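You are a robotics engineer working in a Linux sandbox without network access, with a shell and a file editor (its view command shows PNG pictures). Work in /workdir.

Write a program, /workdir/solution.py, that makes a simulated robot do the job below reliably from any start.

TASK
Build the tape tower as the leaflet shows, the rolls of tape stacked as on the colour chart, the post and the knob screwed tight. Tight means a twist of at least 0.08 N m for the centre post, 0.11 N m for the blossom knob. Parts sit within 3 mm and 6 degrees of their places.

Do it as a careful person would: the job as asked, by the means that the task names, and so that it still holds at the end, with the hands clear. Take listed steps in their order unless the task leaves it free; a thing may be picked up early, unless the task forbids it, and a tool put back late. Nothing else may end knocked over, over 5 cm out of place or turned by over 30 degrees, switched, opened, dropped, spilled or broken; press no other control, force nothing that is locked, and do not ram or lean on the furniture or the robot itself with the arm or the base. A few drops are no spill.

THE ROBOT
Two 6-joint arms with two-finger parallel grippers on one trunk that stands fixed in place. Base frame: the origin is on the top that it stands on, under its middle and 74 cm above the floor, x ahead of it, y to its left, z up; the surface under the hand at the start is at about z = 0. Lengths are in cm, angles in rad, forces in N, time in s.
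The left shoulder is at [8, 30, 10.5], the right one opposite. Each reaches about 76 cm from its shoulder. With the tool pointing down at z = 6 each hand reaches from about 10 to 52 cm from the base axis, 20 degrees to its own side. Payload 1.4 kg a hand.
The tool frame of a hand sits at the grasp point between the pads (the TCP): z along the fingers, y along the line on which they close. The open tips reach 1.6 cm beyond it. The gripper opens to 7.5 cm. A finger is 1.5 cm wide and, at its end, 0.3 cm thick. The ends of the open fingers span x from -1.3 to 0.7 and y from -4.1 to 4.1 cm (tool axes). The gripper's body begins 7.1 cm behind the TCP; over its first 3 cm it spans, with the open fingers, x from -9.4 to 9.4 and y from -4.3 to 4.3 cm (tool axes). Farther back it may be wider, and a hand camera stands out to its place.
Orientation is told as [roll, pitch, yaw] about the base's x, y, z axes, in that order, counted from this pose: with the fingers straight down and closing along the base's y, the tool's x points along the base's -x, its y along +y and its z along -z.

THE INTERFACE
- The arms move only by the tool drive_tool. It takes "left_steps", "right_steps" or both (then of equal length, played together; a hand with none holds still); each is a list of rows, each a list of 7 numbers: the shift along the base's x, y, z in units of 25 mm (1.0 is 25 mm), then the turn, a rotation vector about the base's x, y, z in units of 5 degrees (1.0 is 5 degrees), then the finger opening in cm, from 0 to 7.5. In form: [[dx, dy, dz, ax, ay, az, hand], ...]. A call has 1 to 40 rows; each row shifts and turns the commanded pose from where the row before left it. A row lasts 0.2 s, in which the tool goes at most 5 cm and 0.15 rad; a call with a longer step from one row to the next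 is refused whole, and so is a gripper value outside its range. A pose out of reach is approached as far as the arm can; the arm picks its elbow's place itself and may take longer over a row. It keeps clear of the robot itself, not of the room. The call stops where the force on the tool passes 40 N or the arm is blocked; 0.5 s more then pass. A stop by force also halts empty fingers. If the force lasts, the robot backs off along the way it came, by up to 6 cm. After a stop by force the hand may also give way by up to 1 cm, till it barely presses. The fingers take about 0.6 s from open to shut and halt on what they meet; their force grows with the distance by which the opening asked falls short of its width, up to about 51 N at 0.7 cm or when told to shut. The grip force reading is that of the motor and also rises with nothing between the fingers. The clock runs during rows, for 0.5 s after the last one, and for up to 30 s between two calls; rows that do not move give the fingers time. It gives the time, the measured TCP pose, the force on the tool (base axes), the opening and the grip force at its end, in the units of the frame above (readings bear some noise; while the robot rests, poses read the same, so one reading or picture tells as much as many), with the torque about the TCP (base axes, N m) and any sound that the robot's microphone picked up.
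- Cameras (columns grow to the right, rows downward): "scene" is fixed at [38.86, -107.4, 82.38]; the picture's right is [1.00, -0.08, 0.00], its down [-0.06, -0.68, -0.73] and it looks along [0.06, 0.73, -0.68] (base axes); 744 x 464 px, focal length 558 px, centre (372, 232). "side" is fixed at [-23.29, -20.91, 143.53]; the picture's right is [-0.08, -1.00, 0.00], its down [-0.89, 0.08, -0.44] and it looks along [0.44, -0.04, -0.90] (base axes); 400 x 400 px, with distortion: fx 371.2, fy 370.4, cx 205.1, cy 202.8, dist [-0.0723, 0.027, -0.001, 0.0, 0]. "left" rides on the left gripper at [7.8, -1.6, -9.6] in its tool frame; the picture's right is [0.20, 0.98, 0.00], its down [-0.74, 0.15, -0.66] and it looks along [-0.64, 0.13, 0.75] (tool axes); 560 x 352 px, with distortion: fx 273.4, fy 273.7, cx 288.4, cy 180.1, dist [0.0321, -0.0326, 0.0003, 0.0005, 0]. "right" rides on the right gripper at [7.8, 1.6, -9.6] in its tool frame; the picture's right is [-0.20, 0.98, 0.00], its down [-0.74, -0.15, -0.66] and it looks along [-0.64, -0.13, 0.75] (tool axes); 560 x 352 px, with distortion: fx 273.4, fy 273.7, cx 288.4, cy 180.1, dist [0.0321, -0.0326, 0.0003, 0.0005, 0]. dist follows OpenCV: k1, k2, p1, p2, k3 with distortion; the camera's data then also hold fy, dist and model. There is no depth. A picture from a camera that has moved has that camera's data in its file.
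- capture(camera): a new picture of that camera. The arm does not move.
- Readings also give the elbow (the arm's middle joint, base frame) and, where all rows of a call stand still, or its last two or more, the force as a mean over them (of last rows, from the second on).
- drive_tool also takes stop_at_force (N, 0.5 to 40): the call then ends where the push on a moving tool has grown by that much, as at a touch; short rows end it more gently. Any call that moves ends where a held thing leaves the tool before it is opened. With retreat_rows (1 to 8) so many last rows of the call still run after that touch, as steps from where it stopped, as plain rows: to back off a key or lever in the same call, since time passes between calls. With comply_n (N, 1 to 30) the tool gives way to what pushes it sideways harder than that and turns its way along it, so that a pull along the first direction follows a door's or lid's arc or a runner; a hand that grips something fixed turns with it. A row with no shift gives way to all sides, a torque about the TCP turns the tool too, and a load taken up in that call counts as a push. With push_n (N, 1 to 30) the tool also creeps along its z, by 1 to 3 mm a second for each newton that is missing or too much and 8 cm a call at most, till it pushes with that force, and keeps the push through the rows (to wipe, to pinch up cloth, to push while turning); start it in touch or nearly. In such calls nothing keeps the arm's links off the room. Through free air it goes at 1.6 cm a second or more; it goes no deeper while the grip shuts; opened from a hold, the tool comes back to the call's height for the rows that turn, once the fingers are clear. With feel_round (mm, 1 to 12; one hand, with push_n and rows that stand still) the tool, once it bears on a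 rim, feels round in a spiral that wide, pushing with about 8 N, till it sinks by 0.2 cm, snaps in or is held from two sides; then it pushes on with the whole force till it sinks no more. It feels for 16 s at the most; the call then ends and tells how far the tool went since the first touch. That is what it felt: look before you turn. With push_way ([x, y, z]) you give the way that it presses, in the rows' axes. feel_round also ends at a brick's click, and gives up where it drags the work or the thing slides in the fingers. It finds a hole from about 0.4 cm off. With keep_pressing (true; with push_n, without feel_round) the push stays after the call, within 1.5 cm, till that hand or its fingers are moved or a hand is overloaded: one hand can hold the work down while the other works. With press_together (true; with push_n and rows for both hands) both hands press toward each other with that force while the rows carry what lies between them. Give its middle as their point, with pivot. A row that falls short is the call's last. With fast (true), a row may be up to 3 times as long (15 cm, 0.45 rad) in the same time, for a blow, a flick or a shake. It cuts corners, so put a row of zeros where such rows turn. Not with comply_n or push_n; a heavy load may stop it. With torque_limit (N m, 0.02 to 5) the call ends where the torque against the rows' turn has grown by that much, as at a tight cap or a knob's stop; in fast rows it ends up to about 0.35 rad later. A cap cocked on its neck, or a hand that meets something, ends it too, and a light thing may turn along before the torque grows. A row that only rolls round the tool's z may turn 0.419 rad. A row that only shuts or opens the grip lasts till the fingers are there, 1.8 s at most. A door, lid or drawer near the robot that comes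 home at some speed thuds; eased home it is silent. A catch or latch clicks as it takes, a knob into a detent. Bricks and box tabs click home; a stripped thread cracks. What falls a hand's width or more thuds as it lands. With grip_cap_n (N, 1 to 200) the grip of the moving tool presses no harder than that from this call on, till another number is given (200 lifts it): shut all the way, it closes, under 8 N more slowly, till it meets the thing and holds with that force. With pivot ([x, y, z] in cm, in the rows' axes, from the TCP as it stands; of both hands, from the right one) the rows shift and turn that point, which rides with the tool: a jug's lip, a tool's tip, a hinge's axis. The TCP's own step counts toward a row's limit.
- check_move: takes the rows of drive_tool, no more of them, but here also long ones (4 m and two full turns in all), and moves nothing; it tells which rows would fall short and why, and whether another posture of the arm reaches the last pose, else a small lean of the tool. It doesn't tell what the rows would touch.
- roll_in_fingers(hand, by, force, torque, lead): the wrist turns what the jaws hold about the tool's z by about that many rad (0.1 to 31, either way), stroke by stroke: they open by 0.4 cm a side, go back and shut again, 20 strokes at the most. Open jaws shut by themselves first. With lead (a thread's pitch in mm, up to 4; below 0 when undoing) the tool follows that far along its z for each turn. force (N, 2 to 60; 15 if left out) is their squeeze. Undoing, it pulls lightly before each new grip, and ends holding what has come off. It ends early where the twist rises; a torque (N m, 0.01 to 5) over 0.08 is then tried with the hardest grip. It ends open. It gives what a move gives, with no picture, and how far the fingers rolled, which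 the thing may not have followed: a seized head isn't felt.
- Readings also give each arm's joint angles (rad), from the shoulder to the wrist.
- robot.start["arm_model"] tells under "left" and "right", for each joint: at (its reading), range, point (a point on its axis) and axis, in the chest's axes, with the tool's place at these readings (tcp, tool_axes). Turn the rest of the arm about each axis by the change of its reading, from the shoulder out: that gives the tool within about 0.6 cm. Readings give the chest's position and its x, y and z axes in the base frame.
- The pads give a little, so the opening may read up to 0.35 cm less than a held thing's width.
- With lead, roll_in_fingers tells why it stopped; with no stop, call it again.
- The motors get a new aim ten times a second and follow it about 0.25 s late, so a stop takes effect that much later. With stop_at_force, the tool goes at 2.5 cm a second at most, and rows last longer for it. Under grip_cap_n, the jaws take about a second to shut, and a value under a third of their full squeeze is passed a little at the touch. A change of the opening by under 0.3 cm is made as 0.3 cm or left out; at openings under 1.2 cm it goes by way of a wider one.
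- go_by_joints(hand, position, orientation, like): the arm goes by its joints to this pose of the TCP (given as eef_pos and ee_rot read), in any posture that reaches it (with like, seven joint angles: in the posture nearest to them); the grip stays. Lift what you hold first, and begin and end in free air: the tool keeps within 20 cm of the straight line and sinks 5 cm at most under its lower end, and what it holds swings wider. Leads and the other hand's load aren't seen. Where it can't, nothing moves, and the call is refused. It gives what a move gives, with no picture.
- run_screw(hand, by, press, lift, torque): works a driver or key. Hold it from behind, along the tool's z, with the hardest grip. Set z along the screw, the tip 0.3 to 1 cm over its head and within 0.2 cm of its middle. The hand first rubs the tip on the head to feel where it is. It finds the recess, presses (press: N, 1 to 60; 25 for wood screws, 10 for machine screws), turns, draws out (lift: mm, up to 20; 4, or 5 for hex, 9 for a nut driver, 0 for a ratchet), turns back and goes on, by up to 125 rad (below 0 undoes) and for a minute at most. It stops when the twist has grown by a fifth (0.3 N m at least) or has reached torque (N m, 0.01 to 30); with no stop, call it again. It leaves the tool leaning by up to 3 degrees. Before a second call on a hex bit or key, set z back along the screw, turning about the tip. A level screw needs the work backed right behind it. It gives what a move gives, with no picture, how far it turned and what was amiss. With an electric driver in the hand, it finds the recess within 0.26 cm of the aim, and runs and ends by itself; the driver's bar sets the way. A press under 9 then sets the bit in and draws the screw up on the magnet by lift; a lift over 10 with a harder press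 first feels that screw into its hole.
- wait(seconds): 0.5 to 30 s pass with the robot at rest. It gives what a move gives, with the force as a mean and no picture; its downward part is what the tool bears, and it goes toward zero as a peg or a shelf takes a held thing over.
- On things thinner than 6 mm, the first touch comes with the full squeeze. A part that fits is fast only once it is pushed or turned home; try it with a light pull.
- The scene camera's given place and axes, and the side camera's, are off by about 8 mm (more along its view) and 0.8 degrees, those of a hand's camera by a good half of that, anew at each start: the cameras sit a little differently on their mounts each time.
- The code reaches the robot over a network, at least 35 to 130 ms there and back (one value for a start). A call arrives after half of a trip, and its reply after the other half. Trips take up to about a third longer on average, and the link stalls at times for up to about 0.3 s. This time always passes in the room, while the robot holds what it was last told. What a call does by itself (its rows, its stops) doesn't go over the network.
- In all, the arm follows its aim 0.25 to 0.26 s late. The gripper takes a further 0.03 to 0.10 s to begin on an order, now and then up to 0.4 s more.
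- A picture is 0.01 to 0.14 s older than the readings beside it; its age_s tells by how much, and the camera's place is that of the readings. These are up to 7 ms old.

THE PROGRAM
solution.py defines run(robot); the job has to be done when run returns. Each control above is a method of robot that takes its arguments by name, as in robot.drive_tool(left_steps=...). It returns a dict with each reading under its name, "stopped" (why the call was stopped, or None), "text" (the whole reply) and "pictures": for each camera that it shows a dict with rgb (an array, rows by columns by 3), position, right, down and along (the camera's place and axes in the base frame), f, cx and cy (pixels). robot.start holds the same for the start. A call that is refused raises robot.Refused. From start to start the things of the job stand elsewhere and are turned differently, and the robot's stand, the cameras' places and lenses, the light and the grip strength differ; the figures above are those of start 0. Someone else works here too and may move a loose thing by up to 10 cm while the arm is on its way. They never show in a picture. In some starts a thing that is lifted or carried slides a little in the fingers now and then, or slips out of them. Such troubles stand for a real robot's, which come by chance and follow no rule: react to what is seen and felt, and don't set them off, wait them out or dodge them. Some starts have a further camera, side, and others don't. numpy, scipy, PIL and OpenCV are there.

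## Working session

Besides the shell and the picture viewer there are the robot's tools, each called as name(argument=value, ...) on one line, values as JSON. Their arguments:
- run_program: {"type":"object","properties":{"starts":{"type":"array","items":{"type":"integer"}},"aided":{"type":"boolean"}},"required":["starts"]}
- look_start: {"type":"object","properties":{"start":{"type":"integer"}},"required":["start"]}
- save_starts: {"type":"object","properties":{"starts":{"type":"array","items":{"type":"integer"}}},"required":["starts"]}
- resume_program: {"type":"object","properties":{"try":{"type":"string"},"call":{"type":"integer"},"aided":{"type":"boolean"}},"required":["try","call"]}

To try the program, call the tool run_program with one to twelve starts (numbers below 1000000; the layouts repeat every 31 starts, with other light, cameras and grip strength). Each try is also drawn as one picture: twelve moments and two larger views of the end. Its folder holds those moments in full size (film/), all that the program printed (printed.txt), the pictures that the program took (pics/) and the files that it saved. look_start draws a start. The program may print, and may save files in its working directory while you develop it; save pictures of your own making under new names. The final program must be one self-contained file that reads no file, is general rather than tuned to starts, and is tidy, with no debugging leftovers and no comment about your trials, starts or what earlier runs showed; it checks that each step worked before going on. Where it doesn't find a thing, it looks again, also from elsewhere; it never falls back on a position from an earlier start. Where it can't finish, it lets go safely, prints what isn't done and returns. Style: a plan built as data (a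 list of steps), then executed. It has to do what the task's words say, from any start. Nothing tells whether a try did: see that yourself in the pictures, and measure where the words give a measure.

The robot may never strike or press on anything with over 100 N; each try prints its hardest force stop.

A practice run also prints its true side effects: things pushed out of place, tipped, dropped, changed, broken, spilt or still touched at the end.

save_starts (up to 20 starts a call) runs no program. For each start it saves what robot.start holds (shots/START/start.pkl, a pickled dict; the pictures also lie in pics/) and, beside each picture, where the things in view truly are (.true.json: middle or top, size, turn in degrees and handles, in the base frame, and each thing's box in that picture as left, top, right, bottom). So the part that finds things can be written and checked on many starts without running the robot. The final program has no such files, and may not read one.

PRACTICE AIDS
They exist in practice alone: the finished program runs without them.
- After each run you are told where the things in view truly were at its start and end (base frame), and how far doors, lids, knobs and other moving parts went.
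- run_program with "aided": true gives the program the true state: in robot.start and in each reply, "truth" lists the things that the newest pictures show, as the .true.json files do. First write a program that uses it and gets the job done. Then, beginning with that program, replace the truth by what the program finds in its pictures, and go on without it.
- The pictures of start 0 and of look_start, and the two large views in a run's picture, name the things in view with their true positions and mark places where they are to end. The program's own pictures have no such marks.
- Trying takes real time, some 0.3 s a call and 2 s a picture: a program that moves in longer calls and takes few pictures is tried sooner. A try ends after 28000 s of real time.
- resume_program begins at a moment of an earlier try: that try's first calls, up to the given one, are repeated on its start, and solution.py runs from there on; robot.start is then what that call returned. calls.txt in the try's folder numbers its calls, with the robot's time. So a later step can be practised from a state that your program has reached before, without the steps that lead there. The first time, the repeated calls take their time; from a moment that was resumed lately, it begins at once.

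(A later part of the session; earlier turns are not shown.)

```bash
cd /workdir && cat src/p2_vision*
```

```text
# ------------------------------------------------------------------ vision

# A picture is split into three layers, all of which count from the table's own
# colour: brightness, warmth (red over blue) and pinkness (both over green).
BRIGHT, WARM, PINK = np.eye(3)
CARD = np.array([0.22, -0.1, 0.0])  # the layers of a roll's core
TIP = np.array([0.55, 0.1, 1.35])  # the fingertip's corner that faces the camera
Edges = namedtuple("Edges", "points along outward colour")
Fit = namedtuple("Fit", "pose share count")


def finger_pieces(opening):
    """Convex pieces, in tool axes, that cover both fingers and their rail."""
    half = opening / 2
    sections = [(1.55, -0.7, 0.3), (-1.4, -2.8, 0.75), (-4.7, -5.2, 2.7), (-7.0, -8.0, 2.7)]
    corners = [[(x, half + y, z) for x in (0.6, back) for y in (0, thick)] for z, back, thick in sections]
    pieces = [np.array(a + b) * [1, side, 1] for a, b in zip(corners, corners[1:]) for side in (-1, 1)]
    rail = itertools.product((0.6, -9.0), (-half - 2.6, half + 2.6), (-6.3, -8.5))
    return pieces + [np.array(list(rail))]


class View:
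    """A picture, and the pose that its camera is taken to have had."""

    def __init__(self, picture):
        self.rgb = cv2.GaussianBlur(picture["rgb"].astype(np.float32), (0, 0), 0.6)
        self.focal = np.array([picture["f"], picture.get("fy", picture["f"])])
        self.centre = np.array([picture["cx"], picture["cy"]]) - 0.5
        self.dist = np.array(picture.get("dist", np.zeros(5)), float)
        axes = squared(np.stack([picture["right"], picture["down"], picture["along"]], 1))
        self.given = self.pose = Pose(picture["position"], axes)
        self.angles = None
        self.opening = 0.0
        self.layers = None

    def develop(self, table, blind=()):
        """Work out the layers; blind lists convex bodies (camera axes) to leave out."""
        r, g, b = np.moveaxis(self.rgb / np.float32(table), 2, 0)
        self.layers = np.stack([(r + g + b) / 3, r - b, (r + b) / 2 - g], 2)
        mask = np.zeros(r.shape, np.uint8)
        for body in blind:
            cv2.fillConvexPoly(mask, cv2.convexHull(self.project(body, Pose()).round().astype(np.int32)), 1)
        self.layers[cv2.dilate(mask, np.ones((5, 5), np.uint8)) > 0] = np.nan

    def project(self, points, pose=None):
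        pose = pose or self.pose
        local = (points - pose.at) @ pose.axes
        depth = np.maximum(local[..., 2], 1e-3)
        x, y = local[..., 0] / depth, local[..., 1] / depth
        k1, k2, p1, p2 = self.dist[:4]
        rr = np.minimum(x * x + y * y, 2.0)
        gain = 1 + rr * (k1 + k2 * rr)
        bent = [x * gain + 2 * p1 * x * y + p2 * (rr + 2 * x * x),
                y * gain + 2 * p2 * x * y + p1 * (rr + 2 * y * y)]
        return np.clip(np.stack(bent, -1) * self.focal + self.centre, -5000, 5000)

    def sample(self, pixels, image=None):
        """Values at these pixels; NaN outside the picture and behind the fingers."""
        image = self.layers if image is None else image
        flat = pixels.reshape(-1, 2).astype(np.float32)
        grid = np.pad(flat, ((0, 512 - len(flat) % 512), (0, 0))).reshape(-1, 512, 2)
        values = cv2.remap(image, grid, None, cv2.INTER_LINEAR,
                           borderMode=cv2.BORDER_CONSTANT, borderValue=[np.nan] * 4)
        return values.reshape(-1, *image.shape[2:])[:len(flat)].reshape(pixels.shape[:-1] + image.shape[2:])

    def tones(self, points):
        """The layers at places in the room, made independent of how much light falls there."""
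        values = self.sample(self.project(points))
        level = np.maximum(values[..., :1], 0) + 0.1
        return np.concatenate([np.log(level), values[..., 1:] / level], -1)

    def grain(self, points):
        """How many cm of the table one pixel covers at these places, at worst."""
        rays = points - self.pose.at
        distance = np.linalg.norm(rays, axis=-1)
        return distance ** 2 / np.maximum(-rays[..., 2], 1e-3) / self.focal[0]

    def sees(self, points):
        return np.isfinite(self.sample(self.project(np.asarray(points, float)))[..., 0])

    def bare(self, points):
        """The share of these places that has the table's colour."""
        bright, warm, pink = self.tones(points).T
        alike = (np.abs(warm) < 0.12) & (np.abs(pink) < 0.04) & (bright > -0.8)
        return alike.sum() / max(np.isfinite(bright).sum(), len(points) / 3)


# Outlines. Each gives the edges of a part, in its own axes, as seen from a place.
# The colour of an edge is the mix of layers that is higher on its inner side.

def rim(eye, radius, height, colour, half=0, at=(0, 0, 0), count=32):
    """A level circle; half = 1 keeps the side near the eye, -1 the far side."""
    outward, toward = circle(count), (eye - at) * [1, 1, 0]
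    if half:
        outward = outward[half * (outward @ toward - radius) > 0.12 * length(toward)]
    return Edges(at + outward * radius + UP * height, np.cross(UP, outward), outward,
                 np.tile(colour, (len(outward), 1)))


def flanks(eye, radius, low, high, colour, at=(0, 0, 0), count=10):
    """The two straight sides of an upright cylinder."""
    spread = math.acos(min(1, radius / max(apart(eye, at), 1e-6)))
    outward = np.repeat([heading(bearing(eye - at) + s * spread) for s in (-1, 1)], count, 0)
    heights = np.tile(np.linspace(low, high, count), 2)
    return Edges(at + outward * radius + UP * heights[:, None], np.tile(UP, (2 * count, 1)), outward,
                 np.tile(colour, (2 * count, 1)))


def border(points, colour):
    """A closed level line that runs anticlockwise."""
    along = np.roll(points, -1, 0) - np.roll(points, 1, 0)
    along /= np.linalg.norm(along, axis=1, keepdims=True)
    return Edges(points, along, np.cross(along, UP), np.tile(colour, (len(points), 1)))


def joined(*edges):
    return Edges(*map(np.concatenate, zip(*edges)))


def peg_place(index):
    """Place of a peg on the base, or of a hole in the plate; the first lies along x."""
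    return PEG_CIRCLE * heading(index * 120 * DEG)


def ring_outline(eye):
    return rim(eye, ROLL_BORE - 0.0013 * length(eye), ROLL_HEIGHT, -0.6 * BRIGHT, count=40)


def roll_outline(eye, tone):
    colour, core = (mix / max(length(mix), 1e-6) for mix in (tone * [0.25, 1, 1], (CARD - tone) * [0.6, 1, 1]))
    edges = [ring_outline(eye), rim(eye, ROLL_RADIUS, ROLL_HEIGHT, colour, -1),
             rim(eye, ROLL_RADIUS, 0.03, colour, 1), flanks(eye, ROLL_RADIUS, 0.4, 1.1, colour, count=3)]
    if length(eye) < 18 and length(CARD - tone) > 0.25:
        edges.append(rim(eye, ROLL_CORE, ROLL_HEIGHT, core, count=40))
    return joined(*edges)


def spindle_outline(eye):
    return joined(flanks(eye, SPINDLE_RADIUS, 0.4, 6.0, WARM, count=14), rim(eye, SPINDLE_RADIUS, 0.1, WARM, 1),
                  rim(eye, 1.05, SHOULDER, WARM, -1, count=20))


def post_outline(eye):
    return joined(flanks(eye, POST_RADIUS, 0.4, 6.3, WARM, count=14), rim(eye, POST_RADIUS, 0.07, WARM, 1),
                  rim(eye, POST_RADIUS, SHOULDER - 0.07, WARM, -1, count=20))


def peg_outline(eye, at=(0, 0, 0)):
    return joined(rim(eye, PEG_RADIUS, PEG_TOP - 0.03, WARM, -1, at, 20),
                  rim(eye, PEG_RADIUS, BASE_TOP + 0.08, WARM, 1, at, 20),
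                  flanks(eye, PEG_RADIUS, BASE_TOP + 0.3, PEG_TOP - 0.3, WARM, at, 4))


def disc_outline(eye):
    return joined(rim(eye, BASE_RADIUS - 0.03, BASE_TOP - 0.06, 0.15 * BRIGHT - WARM, -1, count=72),
                  rim(eye, BASE_RADIUS, 0.2, 0.15 * BRIGHT - WARM, 1, count=36))


def base_outline(eye):
    return joined(disc_outline(eye), *(peg_outline(eye, peg_place(k)) for k in range(3)))


def plate_outline(eye):
    corners = [[peg_place(k) + PLATE_CORNER * heading((k * 120 + a) * DEG) for a in range(-60, 61, 20)]
               for k in range(3)]
    line = np.concatenate([np.r_[corners[k], np.linspace(corners[k][-1], corners[(k + 1) % 3][0], 12)[1:-1]]
                           for k in range(3)])
    edge = border(line, 1.5 * PINK)
    edge.points[:, 2] = np.where(((eye - line) * edge.outward).sum(1) > 0, 0.02, PLATE_THICKNESS - 0.02)
    holes = [rim(eye, 0.4, PLATE_THICKNESS, -0.6 * BRIGHT, 0, peg_place(k), 12) for k in range(3)]
    return joined(edge, *holes, rim(eye, 0.29, HUB_TOP, -0.6 * BRIGHT, count=12))


def knob_outline(eye):
    petal = [(-32, 1.07), (-27, 1.3), (-20, 1.52), (-10, 1.66), (0, 1.58), (10, 1.66), (20, 1.52), (27, 1.3), (32, 1.07)]
    line = np.array([r * heading((72 * k + a) * DEG) + UP * KNOB_HEIGHT for k in range(5) for a, r in petal])
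    return joined(rim(eye, 0.33, KNOB_HEIGHT, 1.5 * PINK, count=20), border(line, 0.6 * BRIGHT - 0.6 * WARM))


def hidden(eye, points, posts):
    """Which points lie behind one of these upright cylinders (x, y, radius, foot, top)."""
    covered = np.zeros(len(points), bool)
    rays = eye - points
    for x, y, radius, foot, top in posts:
        offset = points[:, :2] - (x, y)
        a, b = (rays[:, :2] ** 2).sum(1) + 1e-9, (offset * rays[:, :2]).sum(1)
        reach = b * b - a * ((offset ** 2).sum(1) - (radius + 0.15) ** 2)
        root = np.sqrt(np.maximum(reach, 0))
        enter, leave = np.maximum((-b - root) / a, 0.01), np.minimum((-b + root) / a, 1)
        ends = np.sort([points[:, 2] + rays[:, 2] * enter, points[:, 2] + rays[:, 2] * leave], 0)
        covered |= (reach > 0) & (leave > enter) & (ends[0] < top + 0.1) & (ends[1] > foot)
    return covered


def trace(view, pose, outline, reach, posts):
    """Seek an outline's edges within reach pixels of where a pose puts them."""
    edges = outline(pose.inverse().place(view.pose.at))
    points = pose.place(edges.points)
    pixels = view.project(points)
    along = view.project(pose.place(edges.points + 0.01 * edges.along)) - pixels
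    along /= np.linalg.norm(along, axis=1, keepdims=True) + 1e-12
    normal = along[:, ::-1] * [1, -1]
    normal *= np.sign(((view.project(pose.place(edges.points + 0.01 * edges.outward)) - pixels) * normal)
                      .sum(1, keepdims=True))
    steps = np.arange(-reach - 1, reach + 1.01, 0.5)
    line = pixels[:, None] + steps[:, None] * normal[:, None]
    values = sum(view.sample(line + side * along[:, None]) for side in (-0.8, 0, 0.8)) / 3
    seen = np.isfinite(values[:, np.abs(steps) <= 2, 0]).all(1) & ~hidden(view.pose.at, points, posts)
    level = np.fmax(np.fmax.reduce(values[..., 0], 1), 0.3)
    profile = (values * edges.colour[:, None]).sum(2) / level[:, None]
    fall = np.nan_to_num(profile[:, :-2] - profile[:, 2:])
    steps, rows = steps[1:-1], np.arange(len(points))
    best = np.argmax((fall * np.exp(-0.4 * (steps / reach) ** 2))[:, 1:-1], 1) + 1
    before, peak, after = (fall[rows, best + k] for k in (-1, 0, 1))
    between = np.clip(0.5 * (before - after) / np.minimum(before - 2 * peak + after, -1e-6), -1, 1)
    found = pixels + (steps[best] + 0.5 * between)[:, None] * normal
    keep = seen & (peak > 0.028) & (peak >= np.maximum(before, after))
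    return edges.points[keep], found[keep], normal[keep], int(seen.sum())


def fit(views, pose, outline, spread, posts=(), reaches=(6, 4, 2.5, 2), start=None, yaw=0.0):
    """Fit an outline to the edges in some views.

    spread tells how far the pose may be off: three shifts and three turns, in axes turned by yaw.
    The answer holds the share of the visible outline that lies on an edge.
    """
    axes = np.kron(np.eye(2), turn_z(yaw))
    stiffness = axes / np.maximum(spread, 1e-5) ** 2 @ axes.T
    prior, pose = pose, start or pose
    misses, seen = np.zeros(0), 0
    for reach in reaches:
        traces = [(view, *trace(view, pose, outline, reach, posts)) for view in views]
        seen = sum(t[4] for t in traces)
        for scale in (reach / 2, reach / 4, reach / 4):
            slopes, misses = [], []
            for view, points, found, normal, _ in traces:
                placed = pose.place(points)
                pixels = view.project(placed)
                slope = np.stack([((view.project(placed + 1e-3 * axis) - pixels) * normal).sum(1) / 1e-3
                                  for axis in np.eye(3)], 1)
                slopes.append(np.c_[slope, np.cross(placed - pose.at, slope)])
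                misses.append(((found - pixels) * normal).sum(1))
            slopes, misses = np.concatenate(slopes), np.concatenate(misses)
            weights = 1 / (1 + (misses / scale) ** 2) ** 2
            step = np.linalg.solve(slopes.T @ (slopes * weights[:, None]) + stiffness,
                                   slopes.T @ (weights * misses) + stiffness @ np.concatenate(pose.to(prior)))
            pose = pose.turned(step[3:]).shifted(step[:3])
    count = int((np.abs(misses) < 0.9).sum())
    return Fit(pose, count / max(seen, 1), count)


def freedom(level=0.0, height=0.0, lean=0.0, yaw=0.0):
    return np.array([level, level, height, lean, lean, yaw])


# Finding parts. Every place on the table is scored by how much it looks like a part.

def table_grid(view, step, height, coarsest):
    """A level grid round the camera's footprint, and which of its points show well."""
    x, y = np.meshgrid(np.arange(-16, 96, step), np.arange(-100, 100, step), indexing="ij")
    points = np.stack([x, y, np.full(x.shape, height)], -1)
    rough = points[::8, ::8]
    shown = view.sees(rough) & (view.grain(rough) < coarsest)
    if not shown.any():
        return points[:8, :8], np.zeros((8, 8), bool)
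    rows, columns = (np.flatnonzero(shown.any(axis)) * 8 for axis in (1, 0))
    points = points[max(rows[0] - 16, 0):rows[-1] + 16, max(columns[0] - 16, 0):columns[-1] + 16]
    return points, view.grain(points) < coarsest


def peaks(score, least, width):
    highest = cv2.dilate(score, np.ones((width, width), np.uint8))
    found = sorted(zip(*np.nonzero((score >= highest) & (score > least))), key=lambda k: -score[k])
    return found[:40]


def ring_places(view):
    """Places where a bright card core rings a darker hole."""
    step = 0.14
    points, good = table_grid(view, step, ROLL_HEIGHT, 0.6)
    bright = np.ascontiguousarray(view.tones(points)[..., 0], np.float32)
    dy, dx = (np.nan_to_num(cv2.Sobel(bright, cv2.CV_32F, *order)) / (8 * step) for order in ((1, 0), (0, 1)))
    score = np.zeros(bright.shape, np.float32)
    for x, y, _ in circle(16):
        rise = np.clip((dx * x + dy * y - 0.7 * np.abs(dx * y - dy * x)) / 0.7, 0, 1).astype(np.float32)
        moves = (np.float32([[1, 0, -r * y / step], [0, 1, -r * x / step]]) for r in (1.2, 1.35, 1.5, 1.65))
        score += np.maximum.reduce([cv2.warpAffine(rise, move, rise.shape[::-1]) for move in moves]) / 16
    return [points[k] * [1, 1, 0] for k in peaks(cv2.GaussianBlur(score, (0, 0), 1) * good, 0.42, 19)]


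def contrast_places(view, pairs, gate, step=0.3, least=0.45):
    """Places where pairs of points differ in colour as a part's would.

    Points are (toward the camera, sideways, up). A pair is (inner, outer, colour);
    gate, if given, is (height, colour), which must be above 1 at the part's middle.
    """
    points, good = table_grid(view, step, 0.0, 0.6)
    if gate:
        good &= np.nan_to_num(view.tones(points + UP * gate[0]) @ gate[1]) > 1
    places = points[good]
    toward = (view.pose.at - places) * [1, 1, 0]
    toward /= np.linalg.norm(toward, axis=1, keepdims=True) + 1e-9
    frames = np.stack([toward, np.cross(UP, toward), np.tile(UP, (len(places), 1))], 1)
    score = np.zeros(good.shape, np.float32)
    for inner, outer, colour in pairs:
        difference = view.tones(places + inner @ frames) - view.tones(places + outer @ frames)
        score[good] += np.clip(np.nan_to_num(difference @ colour), -0.5, 1) / len(pairs)
    return [points[k] for k in peaks(cv2.GaussianBlur(score, (0, 0), 0.7), least, int(2.4 / step) | 1)]


def column_pairs(radius, colour):
    pairs = [((0, side * (radius - 0.35), z), (0, side * (radius + 0.45), z))
             for side in (-1, 1) for z in (0.7, 2.0, 3.3, 4.6, 5.9)]
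    pairs += [((radius, y, 0.7), (radius + 0.7, y, 0)) for y in (-0.4, 0, 0.4)]
    pairs += [((radius, y, 5.7), (-radius - 0.5, 1.6 * y, 7.2)) for y in (-0.5, 0.5)]
    return [(np.array(a), np.array(b), colour) for a, b in pairs]


def disc_pairs(inner, outer, colour, count=12):
    """Pairs between two level circles, each given as (radius, height)."""
    return [(way * inner[0] + UP * inner[1], way * outer[0] + UP * outer[1], colour) for way in circle(count)]


def best_yaw(view, at, radius, height, colour, count=3):
    """The yaw at which so many marks on a circle show the most of a colour."""
    ring = circle(30 * count)
    tones = np.stack([view.tones(at + ring * radius * share + UP * height) @ colour for share in (0.94, 1, 1.06)])
    tones = np.where(np.isfinite(tones), tones, np.nanmedian(np.r_[tones.ravel(), 0]))
    folded = tones.sum(0).reshape(count, 30).sum(0)
    return bearing(ring[np.argmax(sum(np.roll(folded, k) * (6 - abs(k)) for k in range(-5, 6)))])


def knob_yaw(view, at):
    return wrapped(best_yaw(view, at, 1.2, KNOB_HEIGHT, WARM - BRIGHT, 5) + 36 * DEG, 72 * DEG)


def first_guesses(view, kind):
    """Rough poses of all that looks like a part of this kind."""
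    if kind == "roll":
        return [upright(at) for at in ring_places(view)]
    if kind == "spindle":
        return [upright(at) for at in contrast_places(view, column_pairs(SPINDLE_RADIUS, WARM / 0.2), (3.3, WARM / 0.08))]
    if kind == "post":
        return [upright(at) for at in contrast_places(view, column_pairs(POST_RADIUS, WARM / 0.5), (3.3, WARM / 0.35), 0.25)]
    if kind == "knob":
        pairs = (disc_pairs((0.1, KNOB_HEIGHT), (0.85, KNOB_HEIGHT), PINK / 0.15 - BRIGHT)
                 + disc_pairs((0.9, KNOB_HEIGHT), (2.5, 1.0), BRIGHT / 0.5 - WARM / 0.25))
        return [upright(at, knob_yaw(view, at))
                for at in contrast_places(view, pairs, (KNOB_HEIGHT, PINK / 0.05), 0.15, 0.6)]
    if kind == "plate":
        pairs = disc_pairs((3.2, PLATE_THICKNESS), (7.3, 0.3), PINK / 0.15, 18)
        return [upright(at, best_yaw(view, at, 5.5, PLATE_THICKNESS, PINK))
                for at in contrast_places(view, pairs, (PLATE_THICKNESS, PINK / 0.08))]
    pairs = disc_pairs((BASE_RADIUS - 0.7, BASE_TOP), (BASE_RADIUS + 1.3, 1.0), BRIGHT / 1.5 - WARM / 0.16, 24)
    return [upright(at, best_yaw(view, at, PEG_CIRCLE, BASE_TOP + 0.7, WARM))
            for at in contrast_places(view, pairs, None, 0.6, 0.35)]


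def tape_tone(view, pose):
    """The colour of a roll's tape, as layers counted from the table round it."""
    top = pose.place(circle(36) * 1.86 + UP * ROLL_HEIGHT)
    round_it = np.concatenate([circle(24) * radius for radius in (3.4, 4.2)]) + pose.at * [1, 1, 0]
    tape, table = (view.sample(view.project(points), view.rgb)[view.sees(points)] for points in (top, round_it))
    if len(tape) < 8 or len(table) < 8:
        return None
    r, g, b = np.log((np.median(tape, 0) + 12) / (np.median(table, 0) + 12))
    return np.array([(r + g + b) / 3, r - b, (r + b) / 2 - g])


def tape_mismatch(tone, colour):
    """How unlike a tape this tone is; blur and the camera may make it paler or deeper."""
    tone, tape = tone * [1, 1, 1.5], np.array(TAPES[colour]) * [1, 1, 1.5]
    return length(tone - tape * np.clip(tone @ tape / (tape @ tape), 0.6, 1.25))


# What is known of each kind of part. columns are upright cylinders (x, y, radius, foot, top)
# that make up its shape; at its skin points it shows a warmth and a pinkness within limits;
# after a turn by period it looks the same.
Kind = namedtuple("Kind", "count radius columns outline period skin warmth pinkness")
SHAFT = np.linspace(0.8, 5.8, 12)[:, None] * UP
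KINDS = {
    "base": Kind(1, BASE_RADIUS, [(0, 0, BASE_RADIUS, 0, BASE_TOP), (0, 0, 0.3, 0, STUD_TOP)]
                 + [(*peg_place(k)[:2], PEG_RADIUS, 0, PEG_TOP) for k in range(3)],
                 base_outline, 120 * DEG, circle(24) * 7.3 + UP * BASE_TOP, (-0.4, -0.07), (-0.03, 0.09)),
    "plate": Kind(1, 6.0, [(0, 0, 4.1, 0, PLATE_THICKNESS), (0, 0, HUB_RADIUS, 0, HUB_TOP)]
                  + [(*peg_place(k)[:2] * out, 4.1 - 2.4 * out, 0, PLATE_THICKNESS) for k in range(3) for out in (0.6, 1)],
                  plate_outline, 120 * DEG, circle(18) * 2.7 + UP * PLATE_THICKNESS, (-0.25, 0.25), (0.09, 0.35)),
    "post": Kind(1, POST_RADIUS, [(0, 0, POST_RADIUS, 0, SHOULDER), (0, 0, 0.3, SHOULDER, ROD_TOP)],
                 post_outline, None, SHAFT, (0.52, 1.1), (-0.22, -0.03)),
    "spindle": Kind(3, SPINDLE_RADIUS, [(0, 0, SPINDLE_RADIUS, 0, SHOULDER), (0, 0, 0.35, SHOULDER, PIN_TOP)],
                    spindle_outline, None, SHAFT, (0.12, 0.6), (-0.11, 0.02)),
    "knob": Kind(1, KNOB_RADIUS, [(0, 0, KNOB_RADIUS, 0, KNOB_HEIGHT)],
                 knob_outline, 72 * DEG, circle(12) * 0.8 + UP * KNOB_HEIGHT, (-0.35, -0.04), (-0.02, 0.12)),
    "roll": Kind(12, ROLL_RADIUS, [(0, 0, ROLL_RADIUS, 0, ROLL_HEIGHT)],
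                 ring_outline, None, circle(24) * 1.8 + UP * ROLL_HEIGHT, (-2, 2), (-2, 2)),
}
Sighting = namedtuple("Sighting", "pose weight tone")


def outline_of(kind, tone=None):
    return KINDS[kind].outline if tone is None else functools.partial(roll_outline, tone=tone)


def sighting(view, kind, guess, posts=()):
    """A part fitted near a guess; None unless it looks like one that lies on the table."""
    looks, tone = KINDS[kind], None
    if view.bare(guess.at + np.concatenate([circle(24) * (looks.radius + out) for out in (1.4, 2.2)])) < 0.25:
        return None
    reach = float(np.clip(0.9 / view.grain(guess.at), 6, 12))
    height = 0.3 * (view.grain(guess.at) < 0.11)
    found = fit([view], guess, looks.outline, freedom(1, height, yaw=0.3 if looks.period else 0), posts, (reach, 5, 2.5, 2))
    if kind == "roll":
        tone = tape_tone(view, found.pose)
        if tone is None:
            return None
        found = fit([view], found.pose, outline_of(kind, tone), freedom(0.5, height), posts, (2.5, 2))
    skin = view.tones(found.pose.place(looks.skin))
    skin = skin[np.isfinite(skin[:, 0])]
    if found.share < (0.42 if kind == "base" else 0.5) or found.count < 20 or len(skin) < 4:
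        return None
    _, warmth, pinkness = np.median(skin, 0)
    if not (looks.warmth[0] < warmth < looks.warmth[1] and looks.pinkness[0] < pinkness < looks.pinkness[1]):
        return None
    return Sighting(found.pose, found.count * found.share / view.grain(found.pose.at) ** 2, tone)


# The leaflet and the chart lean back behind the parts. Each is known by marks:
# places on it and next to it, with weights for paper, print, warmth and pinkness.
Board = namedtuple("Board", "pose width height lean marks")


def on_board(lean, side, up):
    return np.array([up * math.sin(lean), side, up * math.cos(lean)])


def leaflet_board():
    lean, marks = 30 * DEG, []
    for side in np.linspace(-20.3, 20.3, 9):
        marks += [(on_board(lean, side, 0.8), (1, 0, 0, 0)), (np.array([-1.6, side, 0]), (-1, 0, 0, 0))]
        marks += [(on_board(lean, side, up), (0, 1, 0, 0)) for up in (5, 12)]
    for sense, up in itertools.product((-1, 1), (1.5, 4, 7)):
        marks += [(on_board(lean, sense * side, up), (sign, sign, 0, 0)) for side, sign in ((20.3, 0.7), (22.4, -0.7))]
    return Board(None, 42.0, 30.0, lean, marks)


def chart_board():
    lean, marks = 20 * DEG, []
    for peg, colours in CHART.values():
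        for up, colour in zip((5.3, 8.4, 11.5), colours):
            hue = np.array(TAPES[colour][1:])
            weights = (-1, 0, *(hue / length(hue) / 0.6 * (length(hue) > 0.3)))
            marks += [(on_board(lean, 7.4 * (1 - peg) + across, up + along), weights)
                      for across, along in ((-2.7, -0.9), (2.7, -0.9), (0, 1.1))]
    marks += [(on_board(lean, side, up), (1, 0, 0, 0)) for side in (-11.4, 11.4) for up in (2.3, 5.3, 8.4)]
    marks += [(on_board(lean, side, up), (sign, 0, 0, 0))
              for side in (-8, -3.7, 3.7, 8) for up, sign in ((0.6, -1), (1.8, 1), (3.1, 1))]
    return Board(None, 24.0, 19.3, lean, marks)


def paper_layers(view):
    """Where a picture shows paper, and printed paper; then its warmth and pinkness."""
    level = np.maximum(view.layers[..., 0], 0) + 0.1
    warm, pink = view.layers[..., 1] / level, view.layers[..., 2] / level
    paper = np.clip((-warm - 0.02) / 0.06, 0, 1) * (level > 0.7) * (np.abs(pink) < 0.08) * (warm > -0.35)
    square = np.ones((5, 5), np.uint8)
    ink = cv2.morphologyEx(np.nan_to_num(np.log(level)), cv2.MORPH_BLACKHAT, square) > 0.12
    ink &= cv2.dilate(np.isnan(level).astype(np.uint8), square) == 0
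    printed = np.clip(cv2.GaussianBlur(np.float32(ink), (0, 0), 9) / 0.04, 0, 1)
    return np.stack([paper, printed * paper, warm, pink], 2).astype(np.float32)


def find_board(views, board, frame):
    """The board with its pose, sought behind the origin of a frame; None if it doesn't show."""
    points, weights = map(np.array, zip(*board.marks))
    images = [paper_layers(view) for view in views]

    def score(places):
        values = np.array([np.clip((view.sample(view.project(places), image) * weights).sum(-1), -1, 1)
                           for view, image in zip(views, images)])
        return (np.nansum(values, 0) / (np.isfinite(values).sum(0) + 0.5)).mean(1)

    poses = np.array(list(itertools.product(np.arange(12, 40, 1.5), np.arange(-54, 55, 2.5), np.arange(-32, 33, 8) * DEG)))
    changes = np.array(list(itertools.product((-1, 0, 1), (-1.5, 0, 1.5), (-4 * DEG, 0, 4 * DEG))))
    for step in (1.0, 0.7, 0.4, 0.2, 0.0):
        cos, sin = np.cos(poses[:, 2:]), np.sin(poses[:, 2:])
        places = frame.place(np.stack([poses[:, :1] + cos * points[:, 0] - sin * points[:, 1],
                                       poses[:, 1:2] + sin * points[:, 0] + cos * points[:, 1],
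                                       0 * cos + points[:, 2]], -1))
        scores = np.concatenate([score(batch) for batch in np.array_split(places, 1 + len(places) // 500)])
        best = poses[np.argsort(-scores)[:12]]
        poses = (best[:, None] + step * changes).reshape(-1, 3)
    back, left, yaw = best[0]
    return board._replace(pose=frame @ upright([back, left, 0], yaw)) if scores.max() > 0.22 else None


def fingertips(views):
    """Pixels of the two open fingertips, which stay put while the background changes."""
    grey = np.percentile([view.rgb.mean(2) for view in views], 70, axis=0).astype(np.float32)
    rows, columns = grey.shape
    fine = cv2.resize(grey, None, fx=4, fy=4, interpolation=cv2.INTER_CUBIC)
    dark = fine < (np.percentile(grey[rows // 2:], 20) + np.median(grey[rows // 4:rows // 2])) / 2
    _, labels = cv2.connectedComponents(dark.astype(np.uint8))
    y, x = np.nonzero(np.isin(labels, labels[-8][dark[-8]]))
    tips = []
    for side in (x < 2 * columns + 40, x >= 2 * columns + 40):
        top = y[side].min()
        tips.append((x[side & (y <= top + 6)].mean(), top - 0.5))
    return (np.array(tips) + 0.5) / 4 - 0.5
```

```bash
cd /workdir && cat stub.py xd.py xe.py rig.py ed.py lay.py t19.py t26.py; ls runs | tail -5; ls sv | head -40 | tr '\n' ' '
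```

```text
import sys; sys.path.insert(0,"/workdir")
from xd import run as _r
def run(robot): _r(robot)
import sys; sys.path.insert(0,'/workdir')
import main,rig,numpy as np,traceback,gc,json,importlib.util,os
np.set_printoptions(precision=2,suppress=True,linewidth=200)
def catch_up(r,run):
    """replay the tape with the code that made it, then hand the state to the present code"""
    spec=importlib.util.spec_from_file_location('old',rig.folder(run)+'/used.py'); old=importlib.util.module_from_spec(spec); sys.modules['old']=old; spec.loader.exec_module(old)
    old.note=r.note; now={}; c0=old.carry_out
    def co(b,step): now.update(b=b,name=step.name); return c0(b,step)
    old.carry_out=co; robot,r.robot=r.robot,None
    try: old.run(r)
    except rig.End as e: assert 'over' in str(e),e
    r.robot=robot; r.n-=1; r.note('SWITCH')
    for o in gc.get_objects():
        c=type(o)
        if getattr(c,'__module__','')=='old' and not isinstance(o,tuple) and hasattr(main,c.__name__): o.__class__=getattr(main,c.__name__)
    b=now['b']
    if not hasattr(b.eye,'latest'): b.eye.latest=b.eye.views[-1]; b.eye.stop_learning()
    plan=main.make_plan(); k=[s.name for s in plan].index(now['name'])
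    return b,plan[k:]
def run(robot):
    r=robot if isinstance(robot,rig.Tape) else rig.wrap(robot)
    main.note=r.note
    try:
        if r.robot and len(r.past)>1:
            b,plan=catch_up(r,json.load(open('/workdir/resume.json'))[0])
            if os.path.exists('/workdir/hook.py'):
                import hook; plan=hook.hook(b,plan,r)
            return main.execute(b,plan)
        return main.run(r)
    except Exception: r.note('CRASH',traceback.format_exc()); raise
import sys; sys.path.insert(0,'/workdir')
import main,rig,numpy as np,traceback
from main import *
np.set_printoptions(precision=2,suppress=True,linewidth=200)
def run(robot):
    """experiment: only bring the far (or very near) parts in"""
    r=robot if isinstance(robot,rig.Tape) else rig.wrap(robot); main.note=r.note
    b=Builder(r,working_sides(r.start)[0]); b.tour(); b.survey()
    r.note('SURVEY',b.bench.complete(),len(b.bench.parts))
    seats=[s.seat for s in make_plan() if s.action is Builder.install]
    for part in sorted(b.bench.parts,key=lambda p:apart(p.pose.at,b.foot)):
        if 9.7<apart(part.pose.at,b.foot)<61: continue
        seat=next((s for s in seats if s.kind==part.kind and (s.kind!='roll' or b.bench.part_for(s) is part)),None)
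        if seat is None: continue
        if seat.kind=='spindle': part.weight*=1000
        r.note('PART',seat.colour or seat.kind,part.pose.at,'r %.1f'%apart(part.pose.at,b.foot))
        for k in range(6):
            try:
                b.fetch(seat)
                if b.load:
                    for _ in range(3):
                        if b.load: b.set_aside()
                    r.note('STAGED'); break
            except (Trouble,r.Refused) as t:
                r.note('TROUBLE',t)
                if 'reached' in str(t): break
                b.recover()
"""dev harness: records calls, replays them for resume / offline debugging."""
import pickle, json, os, glob, time, sys
import numpy as np
class End(BaseException): pass
class Refused(Exception): pass
def read(path):
    out=[]
    with open(path,'rb') as f:
        while True:
            try: out.append(pickle.load(f))
            except EOFError: return out
def folder(n):
    a,_,b=str(n).partition('.'); return glob.glob('/workdir/runs/%03d_start%s'%(int(a),b or '*'))[0]
def brief(k,side=None):
    o={}
    for a,b in k.items():
        if a.endswith('_steps'):
            r=np.array(b); o[a[0]]='n%d d%s r%s w%.1f'%(len(r),(r[:,:3].sum(0)*2.5).round(2).tolist(),(r[:,3:6].sum(0)*5).round(1).tolist(),r[-1,6])
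        else: o[a]=np.round(b,2).tolist() if isinstance(b,(list,float)) else b
    return ' '.join(f'{a}={b}' for a,b in o.items())
class Tape:
    def __init__(s,robot=None,past=None,upto=None,record=True):
        s.robot=robot; s.n=0
        s.past=read(folder(past)+'/tape.pkl') if past is not None else [('start',{},dict(robot.start))]
        if upto is not None: s.past=s.past[:upto+1]
        s.start=s.past[0][2]; s.Refused=robot.Refused if robot else Refused
        s.out=open('tape.pkl','wb') if robot and record else None
        s.txt=open('trace.txt','w') if robot and record else None
        s.put(s.past[0]); s.last=s.start
    def put(s,e):
        if s.out: pickle.dump(e,s.out); s.out.flush()
    def note(s,*a):
        t=' '.join(str(x) for x in a)
        if s.txt: s.txt.write('   # '+t+'\n'); s.txt.flush()
        elif not getattr(s,'quiet',0): print('   #',s.n,t)
    @property
    def live(s): return s.n+1>=len(s.past)
    def __getattr__(s,name):
        if name.startswith('_') or name in('quiet',): raise AttributeError(name)
        def call(**k):
            s.n+=1
            if s.n<len(s.past):
                e=s.past[s.n]
                if e[0]!=name: raise End(f'replay diverged at {s.n}: {e[0]} vs {name}')
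                r=e[2]; k=e[1]
            elif s.robot is None: raise End('tape over')
            else:
                try: r=dict(getattr(s.robot,name)(**k))
                except s.Refused as x: r=str(x)
            s.put((name,k,r))
            if s.txt:
                line=f'{s.n} {name} {brief(k)}'
                if isinstance(r,str): line+=' REFUSED '+r
                elif 'time' in r:
                    h=k.get('hand') or ('left' if 'left_steps' in k else 'right' if 'right_steps' in k else getattr(s,'_h','right')); s._h=h
                    line+=f" -> t{r['time']} {r[h+'_eef_pos']} F{r[h+'_force']} T{r[h+'_torque']} w{r[h+'_width']}/{r[h+'_finger_force']}"
                    extra=[l for l in r['text'].split('\n') if not l.startswith(('left_','right_','time:','chest','left joints','right joints','head pan'))]
                    if r['stopped']: line+=' STOP '+str(r['stopped'])[:200]
                    extra=[l for l in extra if not r['stopped'] or str(r['stopped'])[:40] not in l]
                    if extra: line+=' | '+' | '.join(extra)[:400]
                s.txt.write(line+'\n'); s.txt.flush()
            if isinstance(r,str): raise s.Refused(r)
            if 'time' in r: s.last=r
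            return r
        return call
def wrap(robot):
    open('used.py','w').write(open('/workdir/main.py').read())
    if robot.start.get('time',1)>0 :
        n,c=json.load(open('/workdir/resume.json')); return Tape(robot,n,c)
    return Tape(robot)
def use(run):
    """load the version of main that made this run (unless NEW=1)"""
    import importlib.util
    if os.environ.get('NEW'): import main; return main
    spec=importlib.util.spec_from_file_location('main',folder(run)+'/used.py'); m=importlib.util.module_from_spec(spec); sys.modules['main']=m; spec.loader.exec_module(m); return m
def sub(path,*pairs):
    p='/workdir/src/'+path if not path.startswith('/') else path
    import glob
    p=glob.glob(p+'*')[0]; s=open(p).read()
    for a,b in zip(pairs[::2],pairs[1::2]):
        assert s.count(a)==1,(s.count(a),a)
        s=s.replace(a,b)
    open(p,'w').write(s)
def func(path,name,text):
    """replace a def (method or function) by name"""
    import glob,re
    p=glob.glob('/workdir/src/'+path+'*')[0]; L=open(p).read().split('\n')
    i=[k for k,l in enumerate(L) if re.match(r'\s*def '+name+r'\(',l)]; assert len(i)==1,(name,i); i=i[0]
    ind=len(L[i])-len(L[i].lstrip()); j=i+1
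    while j<len(L) and (not L[j].strip() or len(L[j])-len(L[j].lstrip())>ind): j+=1
    while not L[j-1].strip(): j-=1
    new=text.strip('\n').split('\n') if text.strip() else []
    if not new:
        while j<len(L) and not L[j].strip(): j+=1
    open(p,'w').write('\n'.join(L[:i]+new+L[j:]))
from main import *
import pickle
from mont import load
np.set_printoptions(precision=2,suppress=True,linewidth=200)
class R: pass
def scene(s):
    d=pickle.load(open(f'/workdir/sv/{s}.pkl','rb')); r=R(); r.start=load(s); sc=Scout(r,d['side']); b=sc.bench
    sc.arm.linkage.errors,sc.eye.offset=d['errors'],d['offset']
    b.parts=[Part(k,upright(at,yaw),tone,w) for k,at,yaw,tone,w in d['parts']]
    b.tower=Tower(upright(*d['tower'])); b.boards=[Board(upright(at,yaw),w,h,l,None) for at,yaw,w,h,l in d['boards']]; b.stands=d['stands']
    return sc
from lay import *
import sys,time
for s in map(int,sys.argv[1:]):
    sc=scene(s); b=sc.bench; P=Planner(b); out=[]; t=time.time()
    if s==5: b.parts.append(Part('spindle',upright([13.7,34.6,0])))
    for part in b.parts:
        r=apart(part.pose.at,sc.foot)
        if 11<r<60: continue
        g=next(P.grasps(part,None),None); h=None if g or part.kind not in HOOKS else next(P.hauls(part),None)
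        out.append('%s@%.0f:%s'%(part.kind,r,'t%.0f'%(facing(g)[1]/DEG) if g else 'haul t%.0f'%(math.acos(-h[0][2,2])/DEG) if h else 'NONE'))
    print(s,' | '.join(out),'%.0fs'%(time.time()-t),flush=True)
from lay import *
import json,glob
def truth(s):
    out={}
    for f in glob.glob(f'/workdir/shots/{s}/pics/*.true.json'):
        d=json.load(open(f)); d=d['things'] if isinstance(d,dict) and 'things' in d else d
        for t in d: out[tuple(np.round(t.get('centre',t.get('middle',[0,0,0])),1))]=t
    return out
if __name__=='__main__':
    print(list(truth(5).values())[:2])
    sc=scene(24); b=sc.bench
    part=min(b.parts,key=lambda p:apart(p.pose.at,[6.8,-17.2])); print(part.pose.at)
    for yaw,t in ((-89,20),(-119,20),(-89,30),(-89,40),(-59,20),(-59,35),(-29,10),(-149,10)):
        tool=grip_pose(part,yaw*DEG,t*DEG); sp=b.space(part,opening=6.6); a=sc.arm.linkage.solve(tool)
        if a is None: print(yaw,t,'no'); continue
        hand=carried(tool,sp.hand)[None]; g=[(column_gaps(hand,[c])[0],c) for c in b.fixed]; g.sort(key=lambda e:e[0])
        print(yaw,t,[(round(x,2),np.round(c,1).tolist()) for x,c in g[:3]], 'arm %.1f'%column_gaps(arm_balls(sc.arm.linkage,a)[None,1:],b.fixed)[0])
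034_start27
034_start29
034_start4
034_start5
035_start5
0.pkl 1.pkl 10.pkl 11.pkl 12.pkl 13.pkl 14.pkl 15.pkl 16.pkl 17.pkl 18.pkl 19.pkl 2.pkl 20.pkl 21.pkl 22.pkl 23.pkl 24.pkl 25.pkl 26.pkl 27.pkl 28.pkl 29.pkl 3.pkl 30.pkl 4.pkl 5.pkl 6.pkl 7.pkl 8.pkl 9.pkl 
```

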